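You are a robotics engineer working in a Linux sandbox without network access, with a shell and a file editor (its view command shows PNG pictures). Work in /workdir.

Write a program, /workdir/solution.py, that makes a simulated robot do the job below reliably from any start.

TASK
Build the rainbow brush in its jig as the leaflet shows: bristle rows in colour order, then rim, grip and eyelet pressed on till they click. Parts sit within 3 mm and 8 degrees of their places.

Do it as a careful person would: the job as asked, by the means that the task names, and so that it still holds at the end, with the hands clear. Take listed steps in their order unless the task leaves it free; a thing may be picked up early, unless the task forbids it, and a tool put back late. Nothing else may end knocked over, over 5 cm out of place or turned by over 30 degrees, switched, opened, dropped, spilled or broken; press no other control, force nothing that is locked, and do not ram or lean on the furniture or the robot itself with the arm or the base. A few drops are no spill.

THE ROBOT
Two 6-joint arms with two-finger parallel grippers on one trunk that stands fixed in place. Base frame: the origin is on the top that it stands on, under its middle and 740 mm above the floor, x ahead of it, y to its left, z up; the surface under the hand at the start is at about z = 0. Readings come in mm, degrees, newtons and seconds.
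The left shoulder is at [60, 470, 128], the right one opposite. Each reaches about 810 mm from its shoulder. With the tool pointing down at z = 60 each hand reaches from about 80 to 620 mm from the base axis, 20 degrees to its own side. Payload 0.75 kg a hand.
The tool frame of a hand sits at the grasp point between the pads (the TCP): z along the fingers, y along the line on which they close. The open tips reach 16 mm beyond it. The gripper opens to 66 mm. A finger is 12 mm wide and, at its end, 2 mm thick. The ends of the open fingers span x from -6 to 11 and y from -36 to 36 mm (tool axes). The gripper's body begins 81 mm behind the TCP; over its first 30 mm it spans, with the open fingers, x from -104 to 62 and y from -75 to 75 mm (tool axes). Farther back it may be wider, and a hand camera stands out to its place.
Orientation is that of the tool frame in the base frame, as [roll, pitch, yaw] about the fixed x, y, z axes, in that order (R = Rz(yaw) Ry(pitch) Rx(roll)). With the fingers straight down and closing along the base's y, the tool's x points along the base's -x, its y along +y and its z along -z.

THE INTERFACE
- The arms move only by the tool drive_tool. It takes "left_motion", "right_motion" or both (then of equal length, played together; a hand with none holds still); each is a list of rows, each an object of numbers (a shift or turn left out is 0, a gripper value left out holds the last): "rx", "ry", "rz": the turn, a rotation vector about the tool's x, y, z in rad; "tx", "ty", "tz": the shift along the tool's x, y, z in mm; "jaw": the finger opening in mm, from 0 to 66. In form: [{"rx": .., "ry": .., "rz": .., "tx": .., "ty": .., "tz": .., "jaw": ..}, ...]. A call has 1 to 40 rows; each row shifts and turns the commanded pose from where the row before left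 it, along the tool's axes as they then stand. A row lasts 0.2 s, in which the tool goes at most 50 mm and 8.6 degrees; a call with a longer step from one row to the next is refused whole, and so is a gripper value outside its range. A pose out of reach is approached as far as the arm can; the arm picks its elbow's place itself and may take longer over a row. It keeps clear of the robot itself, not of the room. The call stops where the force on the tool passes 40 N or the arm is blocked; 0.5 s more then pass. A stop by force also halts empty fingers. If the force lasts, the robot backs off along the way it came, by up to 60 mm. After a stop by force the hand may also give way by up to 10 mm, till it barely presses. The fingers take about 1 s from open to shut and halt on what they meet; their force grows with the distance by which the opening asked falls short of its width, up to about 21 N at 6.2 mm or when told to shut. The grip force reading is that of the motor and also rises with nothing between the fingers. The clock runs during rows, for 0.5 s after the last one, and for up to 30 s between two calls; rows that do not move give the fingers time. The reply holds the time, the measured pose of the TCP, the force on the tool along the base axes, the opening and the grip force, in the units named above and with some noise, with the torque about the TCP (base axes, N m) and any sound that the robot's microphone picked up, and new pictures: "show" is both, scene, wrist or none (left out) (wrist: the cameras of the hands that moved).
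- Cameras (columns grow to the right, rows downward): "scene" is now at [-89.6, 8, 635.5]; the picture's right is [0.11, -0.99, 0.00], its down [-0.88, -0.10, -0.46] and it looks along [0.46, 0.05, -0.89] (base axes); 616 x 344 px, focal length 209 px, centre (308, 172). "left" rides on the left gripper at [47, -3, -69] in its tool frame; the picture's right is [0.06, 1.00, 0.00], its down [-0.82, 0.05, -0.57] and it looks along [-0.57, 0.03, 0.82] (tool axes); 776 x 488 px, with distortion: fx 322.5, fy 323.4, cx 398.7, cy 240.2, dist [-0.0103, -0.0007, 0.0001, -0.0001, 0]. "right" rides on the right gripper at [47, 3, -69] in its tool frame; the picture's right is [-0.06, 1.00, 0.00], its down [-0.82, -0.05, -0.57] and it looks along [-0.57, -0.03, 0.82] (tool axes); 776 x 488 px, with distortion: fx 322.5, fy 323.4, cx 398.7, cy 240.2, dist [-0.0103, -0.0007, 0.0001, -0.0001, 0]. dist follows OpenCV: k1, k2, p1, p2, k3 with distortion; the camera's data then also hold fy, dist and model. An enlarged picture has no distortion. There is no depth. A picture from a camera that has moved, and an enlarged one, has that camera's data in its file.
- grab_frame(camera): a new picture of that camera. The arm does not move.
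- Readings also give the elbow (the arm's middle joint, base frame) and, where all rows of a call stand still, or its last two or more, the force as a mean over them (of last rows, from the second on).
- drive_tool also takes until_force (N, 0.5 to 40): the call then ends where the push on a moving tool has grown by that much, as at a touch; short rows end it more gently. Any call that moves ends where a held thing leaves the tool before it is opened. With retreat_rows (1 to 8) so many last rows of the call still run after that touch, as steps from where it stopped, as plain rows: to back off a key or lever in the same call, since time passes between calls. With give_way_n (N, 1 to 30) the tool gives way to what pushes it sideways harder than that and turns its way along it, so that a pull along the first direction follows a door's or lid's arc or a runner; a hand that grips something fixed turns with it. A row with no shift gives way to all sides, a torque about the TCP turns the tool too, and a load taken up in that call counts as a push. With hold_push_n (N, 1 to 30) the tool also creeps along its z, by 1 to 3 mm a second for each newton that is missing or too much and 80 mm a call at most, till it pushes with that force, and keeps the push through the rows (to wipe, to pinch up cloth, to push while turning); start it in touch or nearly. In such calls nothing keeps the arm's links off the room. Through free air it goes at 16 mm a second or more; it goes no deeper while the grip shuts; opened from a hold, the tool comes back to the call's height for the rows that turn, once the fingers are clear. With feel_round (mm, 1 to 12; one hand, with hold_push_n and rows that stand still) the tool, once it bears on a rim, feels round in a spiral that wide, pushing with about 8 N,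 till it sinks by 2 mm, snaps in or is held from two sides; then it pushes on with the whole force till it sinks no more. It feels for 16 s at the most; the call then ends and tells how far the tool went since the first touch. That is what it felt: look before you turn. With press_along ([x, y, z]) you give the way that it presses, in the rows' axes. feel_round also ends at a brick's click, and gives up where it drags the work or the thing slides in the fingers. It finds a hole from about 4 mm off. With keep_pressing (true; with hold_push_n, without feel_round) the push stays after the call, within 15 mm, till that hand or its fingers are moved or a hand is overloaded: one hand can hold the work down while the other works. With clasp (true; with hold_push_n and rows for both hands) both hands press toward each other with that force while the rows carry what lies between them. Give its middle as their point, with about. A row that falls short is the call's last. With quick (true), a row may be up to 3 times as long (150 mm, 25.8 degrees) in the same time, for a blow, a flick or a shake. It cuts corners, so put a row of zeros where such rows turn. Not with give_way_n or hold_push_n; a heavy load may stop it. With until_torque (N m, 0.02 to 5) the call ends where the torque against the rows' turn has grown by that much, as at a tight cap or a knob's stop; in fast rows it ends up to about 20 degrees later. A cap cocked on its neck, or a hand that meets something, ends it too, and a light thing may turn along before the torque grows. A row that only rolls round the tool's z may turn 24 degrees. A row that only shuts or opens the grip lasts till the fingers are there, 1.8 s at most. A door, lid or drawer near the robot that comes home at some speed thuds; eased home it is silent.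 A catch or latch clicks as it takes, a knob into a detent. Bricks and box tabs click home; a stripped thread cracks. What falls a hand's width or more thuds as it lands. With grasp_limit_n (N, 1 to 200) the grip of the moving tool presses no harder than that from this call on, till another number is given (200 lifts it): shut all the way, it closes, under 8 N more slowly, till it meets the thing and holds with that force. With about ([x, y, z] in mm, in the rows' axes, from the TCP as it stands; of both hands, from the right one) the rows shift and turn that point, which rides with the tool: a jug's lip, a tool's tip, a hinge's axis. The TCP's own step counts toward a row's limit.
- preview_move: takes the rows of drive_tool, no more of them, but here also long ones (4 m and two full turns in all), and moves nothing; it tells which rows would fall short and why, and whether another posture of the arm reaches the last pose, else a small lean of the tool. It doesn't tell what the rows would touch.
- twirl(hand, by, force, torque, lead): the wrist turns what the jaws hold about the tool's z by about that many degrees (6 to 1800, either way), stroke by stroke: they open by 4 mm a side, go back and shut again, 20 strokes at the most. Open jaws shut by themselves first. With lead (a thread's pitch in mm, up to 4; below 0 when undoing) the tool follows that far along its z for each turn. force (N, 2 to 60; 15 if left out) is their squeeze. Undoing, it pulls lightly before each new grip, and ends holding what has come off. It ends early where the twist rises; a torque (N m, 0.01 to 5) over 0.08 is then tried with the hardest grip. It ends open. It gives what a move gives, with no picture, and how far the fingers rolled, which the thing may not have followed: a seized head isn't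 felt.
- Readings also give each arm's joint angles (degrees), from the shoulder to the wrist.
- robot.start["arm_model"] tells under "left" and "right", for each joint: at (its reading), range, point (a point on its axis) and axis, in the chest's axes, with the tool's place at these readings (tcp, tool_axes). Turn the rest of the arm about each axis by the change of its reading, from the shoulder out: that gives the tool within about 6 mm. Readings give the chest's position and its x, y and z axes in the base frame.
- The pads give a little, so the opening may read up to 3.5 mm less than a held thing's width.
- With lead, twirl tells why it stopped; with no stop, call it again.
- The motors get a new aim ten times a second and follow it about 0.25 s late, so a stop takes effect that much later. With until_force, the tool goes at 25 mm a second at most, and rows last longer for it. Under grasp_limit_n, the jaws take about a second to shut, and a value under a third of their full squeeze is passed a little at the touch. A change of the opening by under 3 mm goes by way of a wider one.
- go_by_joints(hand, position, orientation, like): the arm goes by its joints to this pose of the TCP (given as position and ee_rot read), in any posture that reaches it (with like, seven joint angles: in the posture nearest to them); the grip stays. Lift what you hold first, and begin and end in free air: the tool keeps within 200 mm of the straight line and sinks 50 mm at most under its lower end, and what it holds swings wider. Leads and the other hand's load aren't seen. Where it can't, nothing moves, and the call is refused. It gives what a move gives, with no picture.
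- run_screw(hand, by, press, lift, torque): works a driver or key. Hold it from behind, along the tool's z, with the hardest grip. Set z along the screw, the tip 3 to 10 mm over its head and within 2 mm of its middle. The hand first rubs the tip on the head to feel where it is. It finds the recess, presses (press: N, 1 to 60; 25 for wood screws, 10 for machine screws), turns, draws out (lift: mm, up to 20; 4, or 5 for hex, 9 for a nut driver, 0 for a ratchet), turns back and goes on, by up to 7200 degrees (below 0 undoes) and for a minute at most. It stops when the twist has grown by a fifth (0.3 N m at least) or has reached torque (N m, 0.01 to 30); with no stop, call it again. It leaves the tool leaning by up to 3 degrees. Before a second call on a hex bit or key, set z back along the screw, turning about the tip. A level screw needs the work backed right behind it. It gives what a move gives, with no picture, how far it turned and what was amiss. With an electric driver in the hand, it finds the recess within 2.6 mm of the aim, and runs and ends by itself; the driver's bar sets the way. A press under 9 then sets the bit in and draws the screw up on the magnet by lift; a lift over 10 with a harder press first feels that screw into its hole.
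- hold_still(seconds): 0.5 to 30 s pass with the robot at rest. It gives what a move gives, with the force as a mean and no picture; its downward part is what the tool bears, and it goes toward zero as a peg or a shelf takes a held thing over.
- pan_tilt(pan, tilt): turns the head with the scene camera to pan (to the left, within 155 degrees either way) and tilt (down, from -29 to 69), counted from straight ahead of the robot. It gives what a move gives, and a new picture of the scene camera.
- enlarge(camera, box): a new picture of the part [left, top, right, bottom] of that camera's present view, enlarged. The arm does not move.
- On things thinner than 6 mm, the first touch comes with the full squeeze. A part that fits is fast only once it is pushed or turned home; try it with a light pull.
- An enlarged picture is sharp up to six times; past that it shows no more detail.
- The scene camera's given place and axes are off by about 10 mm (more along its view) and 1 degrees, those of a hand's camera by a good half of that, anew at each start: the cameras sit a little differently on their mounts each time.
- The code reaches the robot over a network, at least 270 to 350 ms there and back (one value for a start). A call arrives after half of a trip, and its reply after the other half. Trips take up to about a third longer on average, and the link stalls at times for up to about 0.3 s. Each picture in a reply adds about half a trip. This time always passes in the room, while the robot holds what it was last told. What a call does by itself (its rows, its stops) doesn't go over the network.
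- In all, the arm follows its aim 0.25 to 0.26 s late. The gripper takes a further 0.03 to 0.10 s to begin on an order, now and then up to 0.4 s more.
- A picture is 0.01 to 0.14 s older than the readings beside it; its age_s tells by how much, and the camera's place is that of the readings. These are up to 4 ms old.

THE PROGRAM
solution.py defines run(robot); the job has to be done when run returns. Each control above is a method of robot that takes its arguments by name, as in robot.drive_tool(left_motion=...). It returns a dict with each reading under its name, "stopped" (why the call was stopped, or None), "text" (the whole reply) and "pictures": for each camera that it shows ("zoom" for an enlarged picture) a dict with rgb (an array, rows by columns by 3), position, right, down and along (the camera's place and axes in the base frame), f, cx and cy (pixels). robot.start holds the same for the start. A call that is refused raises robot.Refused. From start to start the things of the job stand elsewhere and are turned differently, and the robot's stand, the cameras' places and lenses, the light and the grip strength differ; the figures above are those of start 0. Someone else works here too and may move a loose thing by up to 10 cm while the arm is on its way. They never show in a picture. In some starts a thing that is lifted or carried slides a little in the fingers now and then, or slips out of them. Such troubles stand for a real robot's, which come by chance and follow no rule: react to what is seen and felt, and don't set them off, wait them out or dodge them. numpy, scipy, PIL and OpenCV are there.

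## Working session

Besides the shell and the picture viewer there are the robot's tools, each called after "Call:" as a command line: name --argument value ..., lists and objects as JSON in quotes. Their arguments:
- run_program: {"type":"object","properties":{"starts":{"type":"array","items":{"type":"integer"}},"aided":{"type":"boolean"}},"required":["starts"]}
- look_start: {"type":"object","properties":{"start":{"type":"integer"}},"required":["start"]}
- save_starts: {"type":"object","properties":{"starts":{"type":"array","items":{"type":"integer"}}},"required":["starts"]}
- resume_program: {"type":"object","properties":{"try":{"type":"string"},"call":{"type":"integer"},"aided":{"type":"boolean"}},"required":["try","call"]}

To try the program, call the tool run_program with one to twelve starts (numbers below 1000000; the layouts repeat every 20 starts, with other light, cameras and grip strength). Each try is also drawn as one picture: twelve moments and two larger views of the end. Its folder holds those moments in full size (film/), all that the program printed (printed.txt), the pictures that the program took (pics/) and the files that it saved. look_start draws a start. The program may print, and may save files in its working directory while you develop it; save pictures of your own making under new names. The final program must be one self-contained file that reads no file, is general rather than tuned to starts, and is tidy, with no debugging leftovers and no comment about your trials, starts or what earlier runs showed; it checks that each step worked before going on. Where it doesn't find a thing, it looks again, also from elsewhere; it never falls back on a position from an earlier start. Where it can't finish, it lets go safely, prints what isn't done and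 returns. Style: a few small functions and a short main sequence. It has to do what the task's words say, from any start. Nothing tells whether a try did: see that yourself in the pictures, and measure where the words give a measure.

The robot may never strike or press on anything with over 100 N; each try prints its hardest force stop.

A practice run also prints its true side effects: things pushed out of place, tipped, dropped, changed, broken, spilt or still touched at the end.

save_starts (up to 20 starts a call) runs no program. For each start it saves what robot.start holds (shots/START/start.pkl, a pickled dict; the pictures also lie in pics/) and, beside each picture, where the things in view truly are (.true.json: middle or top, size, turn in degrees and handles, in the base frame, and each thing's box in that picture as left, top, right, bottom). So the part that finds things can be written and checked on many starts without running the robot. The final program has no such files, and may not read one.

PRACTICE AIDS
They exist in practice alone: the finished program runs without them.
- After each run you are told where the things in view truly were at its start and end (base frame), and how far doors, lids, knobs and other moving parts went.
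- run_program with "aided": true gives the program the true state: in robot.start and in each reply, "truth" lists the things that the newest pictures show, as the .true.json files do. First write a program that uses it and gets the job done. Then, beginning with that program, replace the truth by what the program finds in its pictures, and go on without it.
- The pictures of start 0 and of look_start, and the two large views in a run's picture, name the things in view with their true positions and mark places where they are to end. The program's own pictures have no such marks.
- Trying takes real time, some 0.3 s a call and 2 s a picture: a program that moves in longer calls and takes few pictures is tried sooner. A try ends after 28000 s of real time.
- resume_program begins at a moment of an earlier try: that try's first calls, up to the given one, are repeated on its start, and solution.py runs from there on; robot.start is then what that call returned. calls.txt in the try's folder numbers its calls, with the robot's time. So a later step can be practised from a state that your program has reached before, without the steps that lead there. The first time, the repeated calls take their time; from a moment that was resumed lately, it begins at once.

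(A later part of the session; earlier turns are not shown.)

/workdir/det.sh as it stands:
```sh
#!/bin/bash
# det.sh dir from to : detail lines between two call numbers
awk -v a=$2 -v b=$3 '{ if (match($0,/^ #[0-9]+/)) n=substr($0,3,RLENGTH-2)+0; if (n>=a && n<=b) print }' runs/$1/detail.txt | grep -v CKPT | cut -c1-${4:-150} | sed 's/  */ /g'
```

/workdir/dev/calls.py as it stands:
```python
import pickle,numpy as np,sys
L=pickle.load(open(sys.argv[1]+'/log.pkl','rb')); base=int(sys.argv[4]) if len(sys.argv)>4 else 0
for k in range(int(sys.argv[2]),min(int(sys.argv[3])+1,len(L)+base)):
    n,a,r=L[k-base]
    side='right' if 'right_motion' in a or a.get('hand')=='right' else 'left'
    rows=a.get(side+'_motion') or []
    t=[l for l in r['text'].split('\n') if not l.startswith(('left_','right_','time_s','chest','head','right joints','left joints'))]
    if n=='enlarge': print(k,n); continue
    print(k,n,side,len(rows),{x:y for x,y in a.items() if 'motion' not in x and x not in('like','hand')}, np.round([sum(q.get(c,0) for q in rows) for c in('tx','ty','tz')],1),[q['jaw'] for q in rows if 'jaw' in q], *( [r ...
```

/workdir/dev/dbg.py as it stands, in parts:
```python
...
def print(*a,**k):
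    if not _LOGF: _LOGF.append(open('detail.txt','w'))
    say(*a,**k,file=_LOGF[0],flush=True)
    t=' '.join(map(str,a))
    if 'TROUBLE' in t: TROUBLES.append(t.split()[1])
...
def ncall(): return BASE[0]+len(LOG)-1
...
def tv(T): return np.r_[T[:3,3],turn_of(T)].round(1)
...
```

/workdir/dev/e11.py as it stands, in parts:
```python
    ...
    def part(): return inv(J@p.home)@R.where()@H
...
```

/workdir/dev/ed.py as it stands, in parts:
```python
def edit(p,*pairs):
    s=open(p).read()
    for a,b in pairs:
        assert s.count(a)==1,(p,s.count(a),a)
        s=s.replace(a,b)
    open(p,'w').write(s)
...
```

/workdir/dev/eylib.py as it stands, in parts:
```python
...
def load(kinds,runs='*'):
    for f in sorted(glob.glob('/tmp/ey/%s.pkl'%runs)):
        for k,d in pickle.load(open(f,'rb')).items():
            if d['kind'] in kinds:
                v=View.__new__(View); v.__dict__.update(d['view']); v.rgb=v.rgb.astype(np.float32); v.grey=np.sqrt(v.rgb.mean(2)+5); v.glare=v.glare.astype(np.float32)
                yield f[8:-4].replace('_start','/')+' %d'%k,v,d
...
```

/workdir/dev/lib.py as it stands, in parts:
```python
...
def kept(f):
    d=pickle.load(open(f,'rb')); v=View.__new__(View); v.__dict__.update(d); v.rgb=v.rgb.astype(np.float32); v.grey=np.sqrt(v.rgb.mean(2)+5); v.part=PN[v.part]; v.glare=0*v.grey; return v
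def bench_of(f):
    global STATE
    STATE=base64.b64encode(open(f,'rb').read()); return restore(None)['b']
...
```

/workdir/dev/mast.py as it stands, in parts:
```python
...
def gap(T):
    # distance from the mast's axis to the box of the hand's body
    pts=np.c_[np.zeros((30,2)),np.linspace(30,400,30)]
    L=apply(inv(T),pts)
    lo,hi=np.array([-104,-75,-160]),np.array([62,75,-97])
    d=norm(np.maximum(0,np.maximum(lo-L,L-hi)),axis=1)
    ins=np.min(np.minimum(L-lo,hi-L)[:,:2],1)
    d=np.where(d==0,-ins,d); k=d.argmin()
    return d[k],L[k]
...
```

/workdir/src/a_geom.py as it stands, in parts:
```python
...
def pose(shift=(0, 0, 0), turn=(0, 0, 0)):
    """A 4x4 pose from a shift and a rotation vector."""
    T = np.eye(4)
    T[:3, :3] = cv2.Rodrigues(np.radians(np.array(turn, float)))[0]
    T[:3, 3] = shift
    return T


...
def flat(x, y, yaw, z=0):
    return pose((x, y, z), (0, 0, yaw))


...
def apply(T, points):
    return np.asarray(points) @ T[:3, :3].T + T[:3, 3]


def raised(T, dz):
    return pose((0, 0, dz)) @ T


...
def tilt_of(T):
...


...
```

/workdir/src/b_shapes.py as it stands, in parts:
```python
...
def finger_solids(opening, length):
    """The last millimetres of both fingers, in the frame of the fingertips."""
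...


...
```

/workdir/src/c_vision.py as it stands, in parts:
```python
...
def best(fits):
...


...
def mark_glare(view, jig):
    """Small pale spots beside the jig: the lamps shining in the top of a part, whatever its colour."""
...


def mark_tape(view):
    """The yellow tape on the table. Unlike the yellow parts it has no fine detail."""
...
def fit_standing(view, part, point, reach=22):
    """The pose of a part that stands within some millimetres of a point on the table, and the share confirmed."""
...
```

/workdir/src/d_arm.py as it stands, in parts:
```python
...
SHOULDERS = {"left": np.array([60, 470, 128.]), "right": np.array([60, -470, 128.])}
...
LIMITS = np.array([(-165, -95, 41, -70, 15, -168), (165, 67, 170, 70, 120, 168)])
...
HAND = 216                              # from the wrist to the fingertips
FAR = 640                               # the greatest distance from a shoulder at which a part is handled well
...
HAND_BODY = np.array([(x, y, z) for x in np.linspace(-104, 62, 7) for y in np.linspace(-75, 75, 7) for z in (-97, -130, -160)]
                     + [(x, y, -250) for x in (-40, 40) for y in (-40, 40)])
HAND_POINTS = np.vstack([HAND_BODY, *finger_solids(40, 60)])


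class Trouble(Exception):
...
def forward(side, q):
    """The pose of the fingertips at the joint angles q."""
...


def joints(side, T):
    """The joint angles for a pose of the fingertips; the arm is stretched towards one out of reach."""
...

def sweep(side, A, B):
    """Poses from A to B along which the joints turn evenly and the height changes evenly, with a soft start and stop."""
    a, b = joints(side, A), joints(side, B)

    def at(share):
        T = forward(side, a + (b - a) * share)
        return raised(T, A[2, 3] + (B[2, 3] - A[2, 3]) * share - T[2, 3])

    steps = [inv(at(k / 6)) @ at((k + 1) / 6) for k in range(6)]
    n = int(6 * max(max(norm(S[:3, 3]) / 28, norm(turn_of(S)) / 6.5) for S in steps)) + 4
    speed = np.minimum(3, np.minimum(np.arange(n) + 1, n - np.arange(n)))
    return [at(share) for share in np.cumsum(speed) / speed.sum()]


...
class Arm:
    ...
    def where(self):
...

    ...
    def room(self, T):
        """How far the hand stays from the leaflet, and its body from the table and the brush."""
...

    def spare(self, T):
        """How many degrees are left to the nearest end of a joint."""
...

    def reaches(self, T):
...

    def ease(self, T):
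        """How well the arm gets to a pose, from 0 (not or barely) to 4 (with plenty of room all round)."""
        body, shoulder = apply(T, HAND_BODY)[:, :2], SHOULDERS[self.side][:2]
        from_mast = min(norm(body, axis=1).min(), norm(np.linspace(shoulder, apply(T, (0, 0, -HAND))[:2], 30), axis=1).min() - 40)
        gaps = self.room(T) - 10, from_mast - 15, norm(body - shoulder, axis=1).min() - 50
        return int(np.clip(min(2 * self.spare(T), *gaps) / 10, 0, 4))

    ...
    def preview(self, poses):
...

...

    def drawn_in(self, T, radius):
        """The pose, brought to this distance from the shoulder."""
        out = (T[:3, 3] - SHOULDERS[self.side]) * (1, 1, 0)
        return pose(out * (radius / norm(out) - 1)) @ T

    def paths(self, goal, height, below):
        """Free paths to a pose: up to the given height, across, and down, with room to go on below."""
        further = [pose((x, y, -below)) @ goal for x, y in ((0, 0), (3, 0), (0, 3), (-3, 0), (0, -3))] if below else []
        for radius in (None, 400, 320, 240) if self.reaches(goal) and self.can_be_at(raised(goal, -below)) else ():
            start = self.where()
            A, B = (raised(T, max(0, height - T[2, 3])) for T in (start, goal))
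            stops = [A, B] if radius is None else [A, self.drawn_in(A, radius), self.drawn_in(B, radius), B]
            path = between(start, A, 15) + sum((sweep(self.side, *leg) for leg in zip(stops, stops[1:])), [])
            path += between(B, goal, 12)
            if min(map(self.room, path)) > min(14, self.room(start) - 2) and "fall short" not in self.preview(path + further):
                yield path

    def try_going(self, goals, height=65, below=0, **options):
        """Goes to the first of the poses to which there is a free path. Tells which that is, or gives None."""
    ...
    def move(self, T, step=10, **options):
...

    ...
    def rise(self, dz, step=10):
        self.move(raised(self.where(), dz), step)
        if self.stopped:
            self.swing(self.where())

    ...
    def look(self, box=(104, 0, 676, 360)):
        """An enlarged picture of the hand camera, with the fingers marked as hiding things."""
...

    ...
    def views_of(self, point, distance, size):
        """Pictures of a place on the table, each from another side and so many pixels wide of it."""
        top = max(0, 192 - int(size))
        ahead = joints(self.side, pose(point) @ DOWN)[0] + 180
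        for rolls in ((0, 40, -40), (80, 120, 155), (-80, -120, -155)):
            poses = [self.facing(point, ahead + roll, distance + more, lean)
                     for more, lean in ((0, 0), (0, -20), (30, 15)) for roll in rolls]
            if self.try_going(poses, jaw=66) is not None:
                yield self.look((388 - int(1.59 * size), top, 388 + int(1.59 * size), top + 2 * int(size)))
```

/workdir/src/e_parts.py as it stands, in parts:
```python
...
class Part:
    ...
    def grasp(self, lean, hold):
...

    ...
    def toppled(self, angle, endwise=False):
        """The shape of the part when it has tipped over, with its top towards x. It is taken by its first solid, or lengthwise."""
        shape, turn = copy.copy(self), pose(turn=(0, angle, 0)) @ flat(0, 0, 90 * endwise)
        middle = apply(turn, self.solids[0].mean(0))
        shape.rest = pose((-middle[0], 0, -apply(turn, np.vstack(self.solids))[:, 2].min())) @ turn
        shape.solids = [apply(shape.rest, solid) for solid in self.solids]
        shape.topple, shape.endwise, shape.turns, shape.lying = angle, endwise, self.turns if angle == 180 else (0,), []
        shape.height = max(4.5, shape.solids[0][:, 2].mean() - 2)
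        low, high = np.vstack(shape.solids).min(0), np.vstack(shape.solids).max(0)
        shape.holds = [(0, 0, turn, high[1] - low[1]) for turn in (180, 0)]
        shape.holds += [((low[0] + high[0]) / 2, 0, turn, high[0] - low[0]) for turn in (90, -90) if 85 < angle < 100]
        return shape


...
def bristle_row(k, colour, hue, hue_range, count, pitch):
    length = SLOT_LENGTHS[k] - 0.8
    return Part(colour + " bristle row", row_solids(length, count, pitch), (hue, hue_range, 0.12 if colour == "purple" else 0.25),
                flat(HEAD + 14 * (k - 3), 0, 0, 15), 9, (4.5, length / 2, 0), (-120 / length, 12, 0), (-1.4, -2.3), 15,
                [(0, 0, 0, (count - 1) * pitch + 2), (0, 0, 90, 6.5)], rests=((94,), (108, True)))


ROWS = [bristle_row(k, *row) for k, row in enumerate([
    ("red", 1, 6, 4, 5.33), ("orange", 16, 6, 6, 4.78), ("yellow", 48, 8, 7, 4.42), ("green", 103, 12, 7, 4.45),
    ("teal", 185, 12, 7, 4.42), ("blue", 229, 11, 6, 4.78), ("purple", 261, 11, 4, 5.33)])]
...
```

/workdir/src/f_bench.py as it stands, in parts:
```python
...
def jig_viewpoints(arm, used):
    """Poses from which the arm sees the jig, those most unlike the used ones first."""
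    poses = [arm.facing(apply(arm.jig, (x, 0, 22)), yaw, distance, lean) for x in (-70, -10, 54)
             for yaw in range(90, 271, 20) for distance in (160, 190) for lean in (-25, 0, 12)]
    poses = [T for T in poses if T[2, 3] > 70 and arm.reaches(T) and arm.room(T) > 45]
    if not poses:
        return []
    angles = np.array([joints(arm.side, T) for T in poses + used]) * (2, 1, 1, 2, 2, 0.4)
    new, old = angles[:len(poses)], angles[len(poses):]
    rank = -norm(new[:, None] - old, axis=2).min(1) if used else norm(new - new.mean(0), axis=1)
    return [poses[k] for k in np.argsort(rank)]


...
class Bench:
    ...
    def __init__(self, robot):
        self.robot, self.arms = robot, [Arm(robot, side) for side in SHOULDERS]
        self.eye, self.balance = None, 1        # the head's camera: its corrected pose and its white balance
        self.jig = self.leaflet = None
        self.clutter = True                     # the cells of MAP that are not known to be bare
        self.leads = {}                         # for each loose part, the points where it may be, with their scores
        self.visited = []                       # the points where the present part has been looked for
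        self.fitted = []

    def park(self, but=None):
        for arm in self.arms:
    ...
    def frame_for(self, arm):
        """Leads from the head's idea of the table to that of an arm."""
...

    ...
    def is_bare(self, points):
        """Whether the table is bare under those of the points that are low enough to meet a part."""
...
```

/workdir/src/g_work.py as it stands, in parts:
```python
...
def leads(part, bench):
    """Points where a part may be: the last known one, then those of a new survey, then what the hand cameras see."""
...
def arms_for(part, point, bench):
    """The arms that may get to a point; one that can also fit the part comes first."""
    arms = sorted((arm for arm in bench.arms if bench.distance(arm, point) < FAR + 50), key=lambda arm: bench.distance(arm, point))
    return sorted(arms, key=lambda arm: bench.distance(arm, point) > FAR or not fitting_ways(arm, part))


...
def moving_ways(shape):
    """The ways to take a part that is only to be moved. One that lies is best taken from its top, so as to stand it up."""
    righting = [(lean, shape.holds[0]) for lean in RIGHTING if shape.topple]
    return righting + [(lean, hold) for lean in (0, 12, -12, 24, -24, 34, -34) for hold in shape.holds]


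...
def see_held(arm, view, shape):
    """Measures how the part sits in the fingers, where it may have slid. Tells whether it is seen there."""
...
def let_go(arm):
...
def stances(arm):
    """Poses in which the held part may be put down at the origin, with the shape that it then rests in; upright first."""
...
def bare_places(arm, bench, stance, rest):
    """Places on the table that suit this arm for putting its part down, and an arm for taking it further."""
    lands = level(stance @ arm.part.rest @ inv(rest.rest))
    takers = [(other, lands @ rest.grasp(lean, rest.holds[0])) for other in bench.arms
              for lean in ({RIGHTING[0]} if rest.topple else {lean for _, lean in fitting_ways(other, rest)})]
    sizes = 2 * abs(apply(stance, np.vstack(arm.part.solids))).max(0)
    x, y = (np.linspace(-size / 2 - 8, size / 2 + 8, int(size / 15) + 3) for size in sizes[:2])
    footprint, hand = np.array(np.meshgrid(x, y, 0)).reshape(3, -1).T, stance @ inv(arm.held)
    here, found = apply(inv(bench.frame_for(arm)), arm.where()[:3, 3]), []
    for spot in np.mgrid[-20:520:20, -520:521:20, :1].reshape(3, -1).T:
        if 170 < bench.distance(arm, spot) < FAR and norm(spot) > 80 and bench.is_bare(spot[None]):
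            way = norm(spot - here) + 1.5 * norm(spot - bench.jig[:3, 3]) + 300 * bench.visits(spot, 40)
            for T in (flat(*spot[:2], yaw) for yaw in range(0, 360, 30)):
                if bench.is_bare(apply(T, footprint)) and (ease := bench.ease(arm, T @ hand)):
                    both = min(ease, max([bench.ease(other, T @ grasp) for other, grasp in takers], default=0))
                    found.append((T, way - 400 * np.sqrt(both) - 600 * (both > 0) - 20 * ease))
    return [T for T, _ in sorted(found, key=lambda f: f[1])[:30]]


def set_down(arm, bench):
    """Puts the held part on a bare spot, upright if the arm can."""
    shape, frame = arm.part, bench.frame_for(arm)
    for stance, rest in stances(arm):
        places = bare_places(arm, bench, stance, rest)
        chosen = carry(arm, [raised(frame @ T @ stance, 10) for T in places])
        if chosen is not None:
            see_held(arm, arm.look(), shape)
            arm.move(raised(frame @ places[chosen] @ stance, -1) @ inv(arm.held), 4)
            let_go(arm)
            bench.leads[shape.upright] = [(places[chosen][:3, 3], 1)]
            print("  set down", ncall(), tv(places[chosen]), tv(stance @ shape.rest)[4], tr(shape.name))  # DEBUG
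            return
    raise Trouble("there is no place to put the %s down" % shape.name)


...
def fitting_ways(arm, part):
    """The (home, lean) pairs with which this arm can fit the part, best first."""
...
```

View /workdir/v/a.jpg

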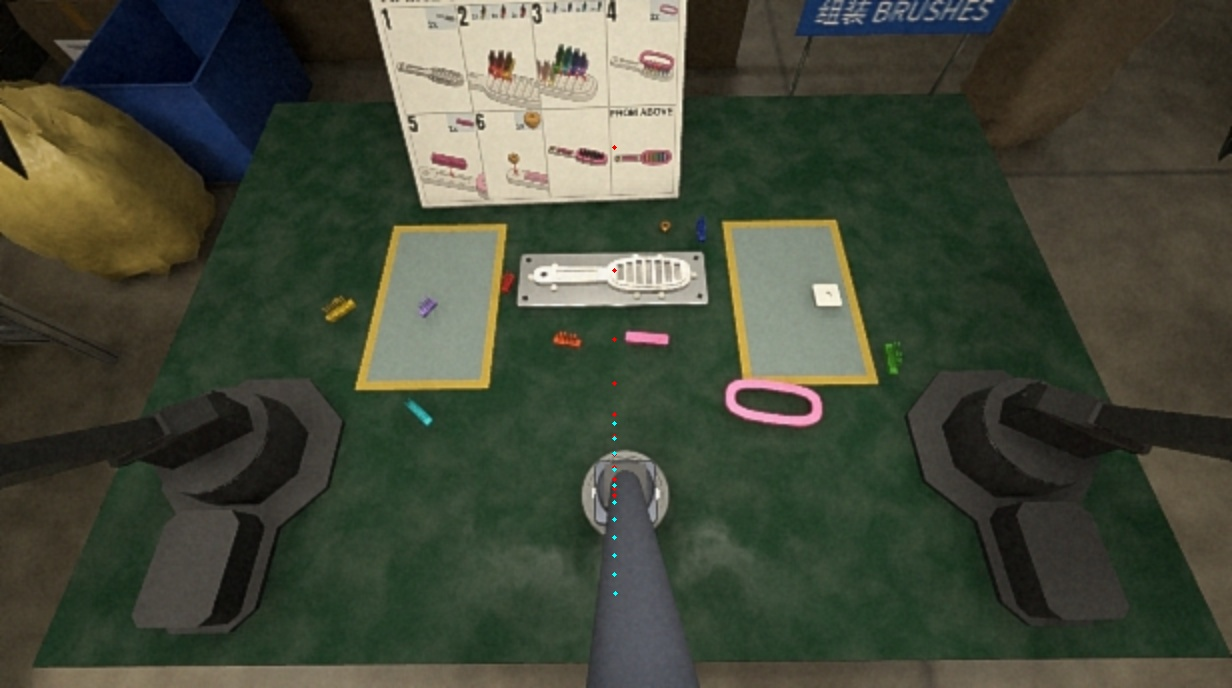

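```bash
cd /workdir; python3 - <<'E'
s=open('dev/mast.py').read()
s=s.replace("pts=np.c_[np.zeros((30,2)),np.linspace(30,400,30)]","z=np.linspace(0,500,60); pts=np.c_[-0.5*np.maximum(0,z-130),0*z,z]")
open('dev/mast.py','w').write(s)
E
python3 dev/mast.py runs/046_start174 runs/04[0-5]_* | grep -v '\[\]'; python3 - <<'E'
import pickle,numpy as np
L=pickle.load(open('/workdir/runs/046_start174/log.pkl','rb'))
for k in (643,652,1163,1164):
    n,a,r=L[k]; print(k,n,r.get('left_position'),r.get('left_ee_rot'))
    if k in (652,1164): print(np.array([[q.get(c,0) for c in ('tx','ty','tz','rx','ry','rz')] for q in a['left_motion'][:10]]).round(2))
E
grep cal runs/046_start174/detail.txt
```

```text
046_start174 ['-33 #1538 l [-65.0, -42.0, -104.0] ', '17 #652 l [-31.0, -89.0, -88.0] STOP', '17 #1204 l [-31.0, -89.0, -88.0] STOP', '17 #698 l [-29.0, -90.0, -88.0] STOP', '22 #1164 l [-24.0, -96.0, -91.0] STOP']
040_start103 ['9 #48 r [-72.0, 84.0, -103.0] ']
040_start107 ['5 #70 r [54.0, 80.0, -97.0] ']
040_start111 ['29 #37 r [63.0, 104.0, -95.0] ']
040_start113 ['-2 #32 r [60.0, -22.0, -99.0] ']
041_start103 ['10 #440 r [-71.0, 85.0, -112.0] ']
041_start107 ['3 #170 r [-105.0, 78.0, -130.0] ']
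041_start111 ['20 #125 l [82.0, -18.0, -98.0] ']
041_start112 ['27 #131 r [-34.0, 102.0, -99.0] ']
041_start113 ['-12 #424 r [-92.0, 60.0, -116.0] ']
041_start117 ['13 #29 l [75.0, -18.0, -97.0] ']
042_start127 ['25 #225 r [-88.0, -100.0, -100.0] ']
043_start122 ['28 #302 r [51.0, 103.0, -120.0] ']
043_start123 ['34 #418 r [-130.0, 94.0, -89.0] ']
044_start142 ['33 #229 r [95.0, -16.0, -127.0] ']
044_start151 ['16 #32 r [77.0, -19.0, -95.0] ']
044_start152 ['22 #115 r [-124.0, 84.0, -96.0] ']
044_start153 ['-10 #255 r [-90.0, 65.0, -101.0] ']
045_start143 ['10 #427 r [-70.0, 85.0, -105.0] ']
045_start147 ['3 #173 r [-104.0, 78.0, -128.0] ']
045_start151 ['15 #32 r [77.0, -18.0, -96.0] ']
045_start157 ['11 #85 r [73.0, -12.0, -99.0] ']
643 drive_tool [62.7, 46.7, 99.2] [-179.0, -2.8, 90.4]
652 drive_tool [59.2, 56.6, 101.8] [-178.5, -7.5, 96.0]
[[-1.30e+00  1.05e+01 -6.00e-01 -1.00e-02  0.00e+00 -2.00e-02]
 [-3.20e+00  1.30e+00  1.50e+00  1.00e-02  1.00e-02 -4.00e-02]
 [-2.10e+00 -1.30e+00 -2.00e+00  1.00e-02  0.00e+00 -7.00e-02]
 [-2.80e+00 -2.20e+00 -2.90e+00  2.00e-02  1.00e-02 -1.00e-01]
 [-2.60e+00 -2.50e+00 -2.90e+00  2.00e-02  1.00e-02 -1.00e-01]
 [-2.20e+00 -2.70e+00 -2.80e+00  2.00e-02  1.00e-02 -1.00e-01]
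 [-1.90e+00 -3.00e+00 -2.80e+00  2.00e-02  1.00e-02 -1.00e-01]
 [-1.60e+00 -3.20e+00 -2.80e+00  1.00e-02  1.00e-02 -1.00e-01]
 [-1.10e+00 -3.30e+00 -2.80e+00  1.00e-02  1.00e-02 -1.00e-01]
 [-8.00e-01 -3.40e+00 -2.70e+00  1.00e-02  2.00e-02 -1.00e-01]]
1163 preview_move None None
1164 drive_tool [37.5, 78.1, 113.3] [-177.7, -9.4, 114.4]
[[-0.9  -0.5  -2.7  -0.   -0.01  0.  ]
 [-3.4   1.3   1.2   0.01  0.01 -0.04]
 [-2.   -0.8  -1.8   0.01  0.   -0.07]
 [-2.9  -1.3  -2.7   0.02  0.01 -0.1 ]
 [-2.7  -1.8  -2.8   0.02  0.01 -0.1 ]
 [-2.4  -2.   -2.7   0.02  0.01 -0.1 ]
 [-2.3  -2.2  -2.6   0.02  0.01 -0.1 ]
 [-1.9  -2.5  -2.7   0.01  0.01 -0.1 ]
 [-1.7  -2.7  -2.7   0.01  0.01 -0.1 ]
 [-1.4  -2.8  -2.6   0.01  0.02 -0.1 ]]
cal left 5 res 4.4 [-0.09 -0.02  0.13  1.46 -2.76 -1.37]
cal right 5 res 6.0 [ 0.08 -0.49  1.14 -1.39 -0.32  1.08]
```

```bash
cd /workdir; grep -n -E "Trying|DROPPED|set down|==" runs/046_start167/detail.txt | cut -c1-170 | head -30; python3 dev/calls.py runs/046_start167 0 3000 | awk '/drive_tool/{last=NR} {print}' > /tmp/c167.txt; n=$(grep -m1 -A1 "no place" runs/046_start167/detail.txt | tail -1 | awk '{print $2}'); echo $n; grep -n -v preview /tmp/c167.txt | awk -v n=$n '$1+0<n+3' | tail -8 | cut -c1-250
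```

```text
4:== red bristle row 12
18:Trying the red bristle row again: the left camera does not find the jig
32:  set down 115 [200.  80.   0.   0.   0. 180.] 0.0 [([215.0, 52.0, 14.0], 179.0, 0)]
61:== orange bristle row 171
67:  DROPPED orange bristle row 191 in jig [229.  -2.   4.] 94
68:Trying the orange bristle row again: dropped
93:  set down 239 [ 360. -300.    0.   -0.   -0.  -90.] 94.0 [([375.0, -336.0, 4.0], 89.0, 94)]
102:  set down 268 [ 480. -300.    0.    0.    0.   90.] 5.0 [([494.0, -335.0, 14.0], 90.0, 0)]
128:== yellow bristle row 307
153:== green bristle row 348
160:  DROPPED green bristle row 371 in jig [ 264. -197.    2.] 94
161:Trying the green bristle row again: dropped
187:  set down 421 [  40. -220.    0.    0.    0.   90.] 94.0 [([56.0, -240.0, 4.0], 89.0, 94)]
195:  set down 448 [100. -80.   0.   0.   0. 180.] 5.0 [([124.0, -104.0, 14.0], 1.0, 0)]
214:== teal bristle row 481
221:  DROPPED teal bristle row 505 in jig [-143. -107.    3.] 94
222:Trying the teal bristle row again: dropped
247:  set down 554 [140. 100.   0.   0.   0. 150.] 94.0 [([149.0, 78.0, 4.0], -31.0, 94)]
256:  set down 582 [ 60. 120.   0.   0.   0. 150.] 94.0 [([70.0, 98.0, 4.0], -30.0, 94)]
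263:Trying the teal bristle row again: there is no place to put the teal bristle row down
265:Trying the teal bristle row again: there is no place to put the teal bristle row down
267:Trying the teal bristle row again: there is no place to put the teal bristle row down
901
596:595 enlarge
597:596 drive_tool right 3 {} [ 0.6 -0.2  5.5] [] [79.4, 91.5, 45.4] [87.5, 49.6, 0.0, 46.6, 1.5, 84.8, -63.6] [1.1, 1.9, 1.5] 
598:597 enlarge
599:598 drive_tool right 1 {} [0. 0. 0.] [56.0] [79.6, 91.2, 44.9] [87.5, 49.6, 0.0, 46.7, 1.5, 84.8, -63.6] [0.2, 1.3, 1.5] 
600:599 drive_tool right 5 {} [-2.8  1.  13.1] [] [79.2, 91.5, 34.4] [87.5, 49.8, 0.0, 48.4, 1.5, 82.7, -63.6] [-1.0, 1.7, 1.5] 
601:600 drive_tool right 5 {} [ 0.9 -0.4  7.9] [] [79.1, 91.5, 27.4] [87.5, 50.1, 0.0, 49.1, 1.5, 81.6, -63.7] [0.4, 1.2, 2.7] 
602:601 drive_tool right 1 {} [0. 0. 0.] [0.0] [79.4, 90.2, 25.0] [87.5, 50.3, 0.0, 49.1, 1.5, 81.8, -64.0] [-0.7, -2.8, 3.2] 
903:902 drive_tool right 3 {} [0 0 0] [] [79.3, 90.7, 24.8] [87.5, 50.4, 0.0, 48.9, 1.4, 81.8, -64.3] [0.1, -0.7, 2.9] 
```

```bash
cd /workdir; grep -E "Trying|DROPPED|set down|==|  find" runs/046_start161/detail.txt | cut -c1-230 | sed -n '/purple/,$p' | head -14
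```

```text
== purple bristle row 480
  find 486 ['0 0.93'] [522.1 -25.3   2.1   0.    0.   61.4] tilt 0 [([515.0, -24.0, 14.0], 62.0, 0)]
  DROPPED purple bristle row 504 in jig [-87.  42.  10.] 60
Trying the purple bristle row again: dropped
  find 533 ['0 0.20', '94 0.49', '108 0.31', '0 0.10', '94 0.81'] [430.5  -0.9   3.   52.5  -0.3 171.8] tilt 34 [([418.0, 0.0, 11.0], 180.0, 60)]
  find 542 ['0 0.17', '94 0.28', '108 0.35', '0 0.09', '94 0.80'] [420.  -12.4   3.8  51.9  -0.9 170.6] tilt 34 [([418.0, 0.0, 11.0], 180.0, 60)]
Trying the purple bristle row again: the purple bristle row is not found where an arm can take it
  find 671 ['0 0.28', '94 0.48', '108 0.38', '0 0.09', '94 0.82'] [430.3  -0.9   3.2  52.8  -0.2 171.7] tilt 34 [([418.0, 0.0, 11.0], 180.0, 60)]
  find 680 ['0 0.20', '94 0.29', '108 0.39', '0 0.12', '94 0.80'] [420.1 -12.1   3.8  52.   -0.9 170.6] tilt 34 [([418.0, 0.0, 11.0], 180.0, 60)]
Trying the purple bristle row again: the purple bristle row is not found where an arm can take it
  find 809 ['0 0.26', '94 0.49', '108 0.29', '0 0.09', '94 0.68', '108 0.24'] [430.4  -1.1   3.2  51.8   0.  171.8] tilt 34 [([418.0, 0.0, 11.0], 180.0, 60)]
  find 818 ['0 0.21', '94 0.25', '108 0.34', '0 0.08', '94 0.80'] [420.2 -12.2   3.7  51.9  -1.  170.7] tilt 34 [([418.0, 0.0, 11.0], 180.0, 60)]
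Trying the purple bristle row again: the purple bristle row is not found where an arm can take it
  find 947 ['0 0.21', '94 0.51', '108 0.31', '0 0.13', '94 0.83'] [430.4  -0.9   2.7  52.7  -0.4 171.7] tilt 34 [([418.0, 0.0, 11.0], 180.0, 60)]
```

```bash
cd /workdir; sed -n '604,612p' /tmp/c167.txt | cut -c1-250; awk '$1>601 && $1<902' /tmp/c167.txt | grep -o -E "every row is in reach|\(row [0-9]+: [a-z0-9' ]+" | sort | uniq -c | sort -rn | head -8; ./det.sh 046_start167 505 602 200 | grep -E "find|shut|set down"; grep -m1 -E "^ #[0-9]+ jig" runs/046_start161/detail.txt
```

```text
603 preview_move right 29 {} [-51.5 221.   -2.5] [] right hand would fall short: row 11, 12, 13, 14, 15, 16, 17, 18, 19, 21, 22, 24, 25, 26, 28 (row 11: the arm would meet the robot's body; short by 12.0 mm and 3.0 degrees; another posture of the arm
604 preview_move right 23 {} [ 11.7 205.   -2.4] [] right hand would fall short: row 7, 8, 9, 10, 11, 12, 13, 14, 15, 16, 17, 18, 19, 20, 21, 22, 23 (row 7: the arm would meet the robot's body; short by 12.0 mm and 0.0 degrees; another posture of the
605 preview_move right 24 {} [ 92.1 204.3  -2.2] [] right hand would fall short: row 8, 9, 10, 11, 12, 13, 14, 15, 16, 17, 18, 19, 20, 21, 22, 23, 24 (row 8: the arm would meet the robot's body; short by 45.0 mm and 0.0 degrees; another posture of th
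606 preview_move right 27 {} [171.8 203.4  -2.5] [] right hand would fall short: row 7, 8, 9, 10, 11, 12, 13, 14, 15, 16, 17, 18, 19, 20, 21, 22, 23, 24, 25, 26, 27 (row 7: the arm would meet the robot's body; short by 5.0 mm and 0.0 degrees; another
607 preview_move right 1 {} [ 66.4 213.7   2.2] [] right hand would fall short: row 1 (row 1: the arm would meet the robot's body; short by 185.0 mm and 24.0 degrees; another posture of the arm reaches the last pose)
608 preview_move right 29 {} [ 10.1 227.8  -2.6] [] right hand would fall short: row 12, 13, 14, 15, 16, 17, 18, 19, 21, 22, 24, 25, 28 (row 12: the arm would meet the robot's body; short by 16.0 mm and 2.0 degrees; another posture of the arm reaches
609 preview_move right 40 {} [ 41.6 216.1  -2.2] [] right hand would fall short: row 13, 14, 15, 16, 17, 18, 19, 20, 21, 22, 23, 24, 25, 26, 27, 28, 29, 30, 31, 32, 33, 34, 35, 36 (row 13: the arm would meet the robot's body; short by 12.0 mm and 0.0
610 preview_move right 21 {} [ 81.9 206.7  -2.1] [] right hand would fall short: row 7, 8, 9, 10, 11, 12, 13, 14, 15, 16, 17, 18, 19, 20, 21 (row 7: the arm would meet the robot's body; short by 23.0 mm and 0.0 degrees; another posture of the arm rea
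611 preview_move right 24 {} [121.1 195.5  -2.3] [] right hand would fall short: row 7, 8, 9, 10, 11, 12, 13, 14, 15, 16, 17, 18, 19, 20, 21, 22, 23, 24 (row 7: the arm would meet the robot's body; short by 27.0 mm and 0.0 degrees; another posture of
    125 (row 7: the arm would meet the robot's body
     60 (row 1: the arm would meet the robot's body
     33 (row 8: the arm would meet the robot's body
     32 (row 11: the arm would meet the robot's body
     24 (row 13: the arm would meet the robot's body
     18 (row 12: the arm would meet the robot's body
      4 (row 14: the arm would meet the robot's body
      4 (row 10: the arm would meet the robot's body
 find 536 ['0 0.19', '94 0.99'] [238.7 101.1 1.7 0. 0. 151.7] tilt 0 [([221.0, 106.0, 4.0], -28.0, 94)]
 shut 546 width 28.4 26.8 [-0.9 0.7 -1.5 -0.3 -0.2 -0. ]
 set down 554 [140. 100. 0. 0. 0. 150.] 94.0 [([149.0, 78.0, 4.0], -31.0, 94)]
 find 563 ['0 0.55', '94 0.99'] [165.4 73.4 2. 0. 0. 148.8] tilt 0 [([149.0, 78.0, 4.0], -31.0, 94)]
 shut 574 width 42.0 40.8 [ 0.2 0.5 1.6 0.2 -0. -0. ]
 set down 582 [ 60. 120. 0. 0. 0. 150.] 94.0 [([70.0, 98.0, 4.0], -30.0, 94)]
 find 591 ['0 0.53', '94 0.97'] [ 86.7 94.7 2.9 0. 0. 149.1] tilt 0 [([70.0, 98.0, 4.0], -30.0, 94)]
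 shut 601 width 42.0 40.8 [ 0.1 0.1 1. -0.3 0. -0. ]
 #12 jig 0.84 [360.8 -95.3  15.2   0.5  -0.5 -90.2]
```

```bash
cd /workdir; cat > /tmp/r.py <<'E'
exec(open('dev/lib.py').read())
b=bench_of('runs/046_start167/ck_teal.pkl'); L=pickle.load(open('runs/046_start167/log.pkl','rb'))
arm=b.arms[1]
for call in (574,601):
  arm.reply=L[call][2]; print(arm.reply['right_ee_rot'], 'jig',tv(arm.jig),'leaflet',tv(b.leaflet))
  sh=ROWS[4].lying[0]; arm.part=sh
  W=arm.where(); place=flat(*W[:2,3],149,0); arm.held=inv(W)@place; print('held',tv(inv(arm.held)))
  for st,rest in stances(arm):
    t=time.time(); P_=bare_places(arm,b,st,rest); print(tv(st),rest.topple,len(P_),'%.1fs'%(time.time()-t),[tuple(tv(T)[[0,1,5]].astype(int).tolist()) for T in P_[:30:2]])
E
python3 /tmp/r.py
```

```text
[178.5, 1.4, -29.3] jig [327.8 -37.1  -0.5  -0.7   0.7 -90.2] leaflet [ 540.   12.    0.   -0.   -0. -104.]
held [  0.    0.    8.6   0.  179.8   0.1]
[ 0.  0. -0.  0.  0.  0.] 94 30 1.1s [(120, 100, 150), (60, 120, 150), (20, -100, 180), (20, -120, -150), (20, -140, 180), (0, -100, 180), (0, -120, -150), (20, -160, -150), (-20, -100, 180), (20, -180, 150), (20, -180, -150), (-20, -100, -150), (0, -180, -150), (20, -200, 120), (20, -200, 180)]
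[   0.     0.     0.1    0.3    0.1 -180. ] 94 30 1.0s [(120, 100, -30), (60, 120, -30), (20, -100, 0), (20, -120, 30), (20, -140, 0), (0, -100, 0), (0, -120, 30), (20, -160, 30), (-20, -100, 0), (20, -180, 0), (20, -180, -30), (-20, -100, -30), (0, -180, -30), (20, -200, 30), (20, -200, -60)]
[178.2, 0.8, -28.8] jig [327.8 -37.1  -0.5  -0.7   0.7 -90.2] leaflet [ 540.   12.    0.   -0.   -0. -104.]
held [   0.    -0.     6.4    0.6 -179.8   -0.3]
[ 0.  0. -0.  0.  0.  0.] 94 30 1.0s [(120, 100, 150), (60, 120, 150), (20, -100, -150), (20, -120, -150), (0, -100, 180), (20, -140, -150), (0, -100, -150), (0, -140, 180), (20, -160, -150), (-20, -100, 150), (20, -180, 150), (20, -180, -150), (0, -180, -150), (20, -200, 120), (20, -200, 180)]
[  0.    0.   -0.    0.3  -0.3 179.6] 94 30 1.1s [(120, 100, -30), (60, 120, -30), (20, -100, 0), (20, -120, 30), (0, -100, 0), (20, -140, 0), (0, -120, 30), (0, -140, 0), (-20, -80, 0), (-20, -100, -30), (20, -180, 30), (0, -180, -30), (20, -200, 30), (20, -200, -60), (40, -220, -90)]
```

```bash
cd /workdir; python3 dev/calls.py runs/046_start161 531 546 | cut -c1-230; cat > /tmp/r.py <<'E'
exec(open('dev/lib.py').read())
b=bench_of('runs/046_start161/ck_purple.pkl'); print(tv(b.leaflet),tv(b.jig))
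sh=ROWS[6].lying[0]
for arm,place in ((b.arms[1],pose((430.5,-.9,3),(52.5,-.3,171.8))),(b.arms[0],pose((420,-12.4,3.8),(51.9,-.9,170.6)))):
  print(arm.side,tv(arm.jig))
  for lean,hold in moving_ways(sh):
    T=place@sh.grasp(lean,hold); H=place@raised(sh.grasp(lean,hold),24)
    if hold[2] in (0,180): print(lean,hold[2],'tilt %.0f'%(180-tilt_of(T)),'spare %.0f %.0f %.0f room %.0f %.0f'%(arm.spare(T),arm.spare(H),arm.spare(raised(H,-28)),arm.room(T),arm.room(H)),joints(arm.side,H).round(),b.is_bare(apply(inv(b.frame_for(arm))@T,HAND_BODY)))
E
python3 /tmp/r.py
```

```text
531 preview_move right 35 {} [-365.9  538.4  198. ] [] every row is in reach
532 drive_tool right 37 {} [-365.9  538.4  198. ] [66.0] [394.6, -39.0, 114.5] [51.8, 43.8, 0.0, 44.2, 0.9, 93.4, -3.4] [0.5, 0.8, 0.2] 
533 enlarge
534 preview_move right 1 {} [ 527.  -162.7 -198. ] [] every row is in reach
535 preview_move right 35 {} [ 389.5 -516.7 -199.9] [] every row is in reach
536 drive_tool right 37 {} [ 389.5 -516.7 -199.9] [] [232.8, -566.5, 316.6] [-29.9, -26.8, 0.0, 98.6, 0.8, 109.6, -3.5] [0.4, -0.7, 1.4] 
537 grab_frame left 0 {'camera': 'scene'} [0 0 0] [] taken
538 go_by_joints left 0 {'position': [223.07457282571727, 576.9999932527691, 319.53510290663047], 'orientation': [176.6647546458655, -0.657916855594095, -145.10083097914008]} [0 0 0] [] [222.9, 577.8, 315.7] [-30.3, -27.1, 0.0, 99
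539 preview_move left 1 {} [ 162.1 -539.8  196.4] [] every row is in reach
540 preview_move left 35 {} [-274.4 -585.9  234.9] [] every row is in reach
541 drive_tool left 37 {} [-274.4 -585.9  234.9] [66.0] [387.7, 57.6, 83.8] [52.4, 25.1, 0.0, 84.7, -3.1, 51.9, 3.0] [-1.4, 1.8, 0.9] 
542 enlarge
543 grab_frame left 0 {'camera': 'scene'} [0 0 0] [] taken
544 go_by_joints left 0 {'position': [390.02690417383604, 54.55896175177342, 98.73819290227247], 'orientation': [177.9416372809669, 20.365576687050694, 128.71057791626694]} [0 0 0] [] [387.7, 57.3, 84.1] [52.5, 25.1, 0.0, 84.6, -3
545 preview_move left 1 {} [ 178.8  230.9 -161.5] [] every row is in reach
546 preview_move left 19 {} [ 129.4  292.1 -108.3] [] every row is in reach
[668.  12.   0.  -0.  -0. -92.] [371.9 -97.6   0.   -0.   -0.  -90.2]
right [376.  -87.2   0.7  -0.    0.  -90.1]
-38 180 tilt 4 spare -11 -30 -21 room 62 80 [  52.   68.   11.   -3.   98. -129.] True
-33 180 tilt 1 spare -30 -30 -30 room 68 89 [  50.   68.   11.    1.  101. -129.] True
0 180 tilt 34 spare -30 -30 -30 room 35 29 [  43.   72.   11.   26.  120. -128.] True
0 0 tilt 34 spare -30 -30 -30 room -6 -12 [ 43.  72.  11.  26. 120.  52.] False
12 180 tilt 46 spare -30 -30 -30 room -11 -17 [  41.   75.   11.   36.  126. -126.] False
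12 0 tilt 22 spare -30 -30 -30 room 24 18 [ 45.  70.  11.  17. 113.  50.] True
-12 180 tilt 22 spare -30 -30 -30 room 66 60 [  45.   70.   11.   17.  113. -130.] True
-12 0 tilt 46 spare -30 -30 -30 room -30 -36 [ 41.  75.  11.  36. 126.  54.] False
24 180 tilt 58 spare -30 -30 -30 room -51 -41 [  39.   78.   11.   46.  131. -122.] False
24 0 tilt 10 spare -30 -30 -30 room 48 42 [ 48.  69.  11.   8. 106.  50.] True
-24 180 tilt 10 spare -30 -30 -30 room 75 83 [  48.   69.   11.    8.  106. -130.] True
-24 0 tilt 58 spare -30 -30 -30 room -51 -53 [ 39.  78.  11.  46. 131.  58.] False
34 180 tilt 68 spare -30 -30 -30 room -62 -42 [  39.   80.   11.   56.  135. -117.] False
34 0 tilt 0 spare -30 -30 -30 room 68 63 [ 50.  68.  11.   0. 101.  51.] True
-34 180 tilt 0 spare -30 -30 -30 room 68 88 [  50.   68.   11.    0.  101. -129.] True
-34 0 tilt 68 spare -30 -30 -30 room -62 -53 [ 39.  80.  11.  56. 135.  63.] False
left [365.3 -97.3   0.   -0.   -0.  -91.3]
-38 180 tilt 4 spare -16 -30 -30 room 64 82 [-53.  68.  11.   3.  98. 129.] True
-33 180 tilt 1 spare -30 -30 -30 room 70 90 [-52.  68.  11.  -1. 101. 130.] True
0 180 tilt 34 spare -30 -30 -30 room 37 31 [-44.  72.  11. -26. 120. 129.] True
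0 0 tilt 34 spare -30 -30 -30 room -4 -9 [-44.  72.  11. -26. 120. -51.] False
12 180 tilt 46 spare -30 -30 -30 room -9 -14 [-43.  75.  11. -35. 126. 126.] False
12 0 tilt 22 spare -30 -30 -30 room 27 21 [-47.  70.  11. -17. 113. -50.] True
-12 180 tilt 22 spare -30 -30 -30 room 69 63 [-47.  70.  11. -17. 113. 130.] True
-12 0 tilt 46 spare -30 -30 -30 room -28 -33 [-43.  75.  11. -35. 126. -54.] False
24 180 tilt 58 spare -30 -30 -30 room -49 -42 [-41.  78.  11. -46. 132. 122.] False
24 0 tilt 10 spare -30 -30 -30 room 50 45 [-50.  69.  11.  -8. 107. -50.] True
-24 180 tilt 10 spare -30 -30 -30 room 76 86 [-50.  69.  11.  -8. 107. 130.] True
-24 0 tilt 58 spare -30 -30 -30 room -49 -50 [-41.  78.  11. -46. 132. -58.] False
34 180 tilt 68 spare -30 -30 -30 room -62 -43 [-40.  80.  11. -56. 136. 117.] False
34 0 tilt 0 spare -30 -30 -30 room 69 66 [-52.  68.  11.   0. 101. -50.] True
-34 180 tilt 0 spare -30 -30 -30 room 69 89 [-52.  68.  11.   0. 101. 130.] True
-34 0 tilt 68 spare -30 -30 -30 room -62 -52 [-40.  80.  11. -56. 136. -63.] False
```

```bash
cd /workdir; cp -r src old/src_046; cat dev/ed.py; python3 - <<'E'
exec(open('dev/ed.py').read())
edit('src/e_parts.py','rests=((94,), (108, True)))','rests=((94,), (108, True), (180,)))')
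edit('src/e_parts.py','for turn in (90, -90) if 85 < angle < 100]','for turn in (90, -90) if not endwise]')
edit('src/g_work.py','''    return righting + [(lean, hold) for lean in (0, 12, -12, 24, -24, 34, -34) for hold in shape.holds]''',
'''    ways = [(lean, hold) for lean in (0, 12, -12, 24, -24, 34, -34) for hold in shape.holds]
    return righting + sorted(ways, key=lambda way: 0 < shape.topple < 85 and way[1][2] % 180)''')
edit('src/d_arm.py','''HAND_POINTS = np.vstack([HAND_BODY, *finger_solids(40, 60)])
''','''HAND_POINTS = np.vstack([HAND_BODY, *finger_solids(40, 60)])
MAST = np.array([(-0.45 * max(0, z - 130), 0, z) for z in range(0, 460, 20)])   # the axis of the head's mast
''')
edit('src/d_arm.py','''def sweep(side, A, B):''','''def from_mast(T):
    """How far the body of a hand stays from the mast's axis; all that is clear of it counts the same."""
    return min(50, norm(apply(T, HAND_BODY)[:, None] - MAST, axis=2).min())


def sweep(side, A, B):''')
edit('src/d_arm.py','''        from_mast = min(norm(body, axis=1).min(), norm(np.linspace(shoulder, apply(T, (0, 0, -HAND))[:2], 30), axis=1).min() - 40)
        gaps = self.room(T) - 10, from_mast - 15,''','''        forearm = np.linspace(shoulder, apply(T, (0, 0, -HAND))[:2], 30)
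        gaps = self.room(T) - 10, norm(body, axis=1).min() - 15, norm(forearm, axis=1).min() - 55,''')
edit('src/d_arm.py','''    def drawn_in(self, T, radius):
        """The pose, brought to this distance from the shoulder."""
        out = (T[:3, 3] - SHOULDERS[self.side]) * (1, 1, 0)
        return pose(out * (radius / norm(out) - 1)) @ T
''','''    def way_in(self, T, radius):
        """Stops that lead from a pose to this distance from the shoulder; from beyond the mast, round its front."""
        shoulder, stops = pose(SHOULDERS[self.side]), [T]
        out = (T - shoulder)[:3, 3] * (1, 1, 0)
        bearing = np.degrees(np.arctan2(out[1], out[0]))
        if norm(out) > 440 and abs(bearing) > 72:
            stops.append(shoulder @ flat(0, 0, 70 * np.sign(bearing) - bearing) @ inv(shoulder) @ T)
            out = (stops[-1] - shoulder)[:3, 3] * (1, 1, 0)
        return stops + [pose(out * (radius / norm(out) - 1)) @ stops[-1]]
''')
edit('src/d_arm.py','''[A, self.drawn_in(A, radius), self.drawn_in(B, radius), B]''','''self.way_in(A, radius) + self.way_in(B, radius)[::-1]''')
edit('src/d_arm.py','''            if min(map(self.room, path)) > min(14, self.room(start) - 2) and "fall short" not in self.preview(path + further):
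                yield path''','''            clear = min(map(from_mast, path)) > min(map(from_mast, (start, A, B, goal))) - 10
            if clear and min(map(self.room, path)) > min(14, self.room(start) - 2):
                if "fall short" not in self.preview(path + further):
                    yield path''')
edit('src/d_arm.py','''        self.move(raised(self.where(), dz), step)
        if self.stopped:''','''        goal = raised(self.where(), dz)
        try:
            self.move(goal, step)
        except Trouble:
            if self.reply["stopped"] or self.spare(goal) > 0:
                raise
            self.move(forward(self.side, np.clip(joints(self.side, goal), *LIMITS + self.offsets)), step)
        if self.stopped:''')
edit('src/d_arm.py','''            if self.try_going(poses, jaw=66) is not None:''','''            if self.try_going([T for T in poses if from_mast(T) > 40], jaw=66) is not None:''')
edit('src/f_bench.py','''arm.reaches(T) and arm.room(T) > 45]''','''arm.reaches(T) and arm.room(T) > 45 and from_mast(T) > 40]''')
# the arm for which a part was put down
edit('src/f_bench.py','''        self.fitted = []

''','''        self.taker = None                       # the arm for which that part has just been put down
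        self.fitted = []

''')
edit('src/g_work.py','''    """The arms that may get to a point; one that can also fit the part comes first."""
    arms = sorted((arm for arm in bench.arms if bench.distance(arm, point) < FAR + 50), key=lambda arm: bench.distance(arm, point))
    return sorted(arms, key=lambda arm: bench.distance(arm, point) > FAR or not fitting_ways(arm, part))''',
'''    """The arms that may get to a point: first the one for which the part was put there, then one that can fit it."""
    def rank(arm):
        distance = bench.distance(arm, point)
        return arm is not taker, distance > FAR or not fitting_ways(arm, part), distance

    taker, bench.taker = bench.taker, None
    return sorted((arm for arm in bench.arms if bench.distance(arm, point) < FAR + 50), key=rank)''')
edit('src/g_work.py','''    """Places on the table that suit this arm for putting its part down, and an arm for taking it further."""''','''    """Places on the table that suit this arm for putting its part down, each with an arm that can take it further."""''')
edit('src/g_work.py','''                    both = min(ease, max([bench.ease(other, T @ grasp) for other, grasp in takers], default=0))
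                    found.append((T, way - 400 * np.sqrt(both) - 600 * (both > 0) - 20 * ease))
    return [T for T, _ in sorted(found, key=lambda f: f[1])[:30]]''','''                    taker, both = best([(None, 0)] + [(other, min(ease, bench.ease(other, T @ grasp))) for other, grasp in takers])
                    found.append((T, taker, way - 400 * np.sqrt(both) - 600 * (both > 0) - 20 * ease))
    return [place[:2] for place in sorted(found, key=lambda place: place[2])[:30]]''')
edit('src/g_work.py','''for T in places])
        if chosen is not None:
            see_held(arm, arm.look(), shape)
            arm.move(raised(frame @ places[chosen] @ stance, -1) @ inv(arm.held), 4)
            let_go(arm)
            bench.leads[shape.upright] = [(places[chosen][:3, 3], 1)]
            print("  set down", ncall(), tv(places[chosen]), tv''','''for T, _ in places])
        if chosen is not None:
            place, bench.taker = places[chosen]
            see_held(arm, arm.look(), shape)
            arm.move(raised(frame @ place @ stance, -1) @ inv(arm.held), 4)
            let_go(arm)
            bench.leads[shape.upright] = [(place[:3, 3], 1)]
            print("  set down", ncall(), arm.side, bench.taker and bench.taker.side, tv(place), tv''')
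E
cat > /tmp/r.py <<'E'
exec(open('dev/lib.py').read())
n=0
for f in sorted(glob.glob('runs/046_start1*/f0*.pkl')):
    d=pickle.load(open(f,'rb'))
    if 'row' not in d['part'] or d['truth']['tilt']<170 or np.hypot(*(np.array(d['truth']['centre'])-d['point'])[:2])>40: continue
    key=(f[:18],d['part']); seen=globals().setdefault('seen',Counter()); seen[key]+=1
    if seen[key]>3: continue
    v=kept(f); mark_tape(v); mark_glare(v,v.jig); out=[]
    for sh in [v.part]+v.part.lying:
        T,s=fit_standing(v,sh,v.point); out.append('%d %.2f'%(sh.topple,s))
    print(f,d['part'],out,tv(T),d['truth']['centre'],d['truth']['yaw'])
E
python3 /tmp/r.py
```

```text
def edit(p,*pairs):
    s=open(p).read()
    for a,b in pairs:
        assert s.count(a)==1,(p,s.count(a),a)
        s=s.replace(a,b)
    open(p,'w').write(s)
def cut(p,a,b,new):
    s=open(p).read(); i=s.index(a); j=s.index(b,i+1) if b else len(s)
    open(p,'w').write(s[:i]+new+s[j:])Traceback (most recent call last):
  File "<stdin>", line 2, in <module>
  File "<string>", line 3, in edit
ValueError: too many values to unpack (expected 2)
Traceback (most recent call last):
  File "/tmp/r.py", line 8, in <module>
    v=kept(f); mark_tape(v); mark_glare(v,v.jig); out=[]
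               ~~~~~~~~~^^^
  File "<string>", line 419, in mark_tape
  File "<string>", line 405, in likeness
AttributeError: 'View' object has no attribute 'tape'
```

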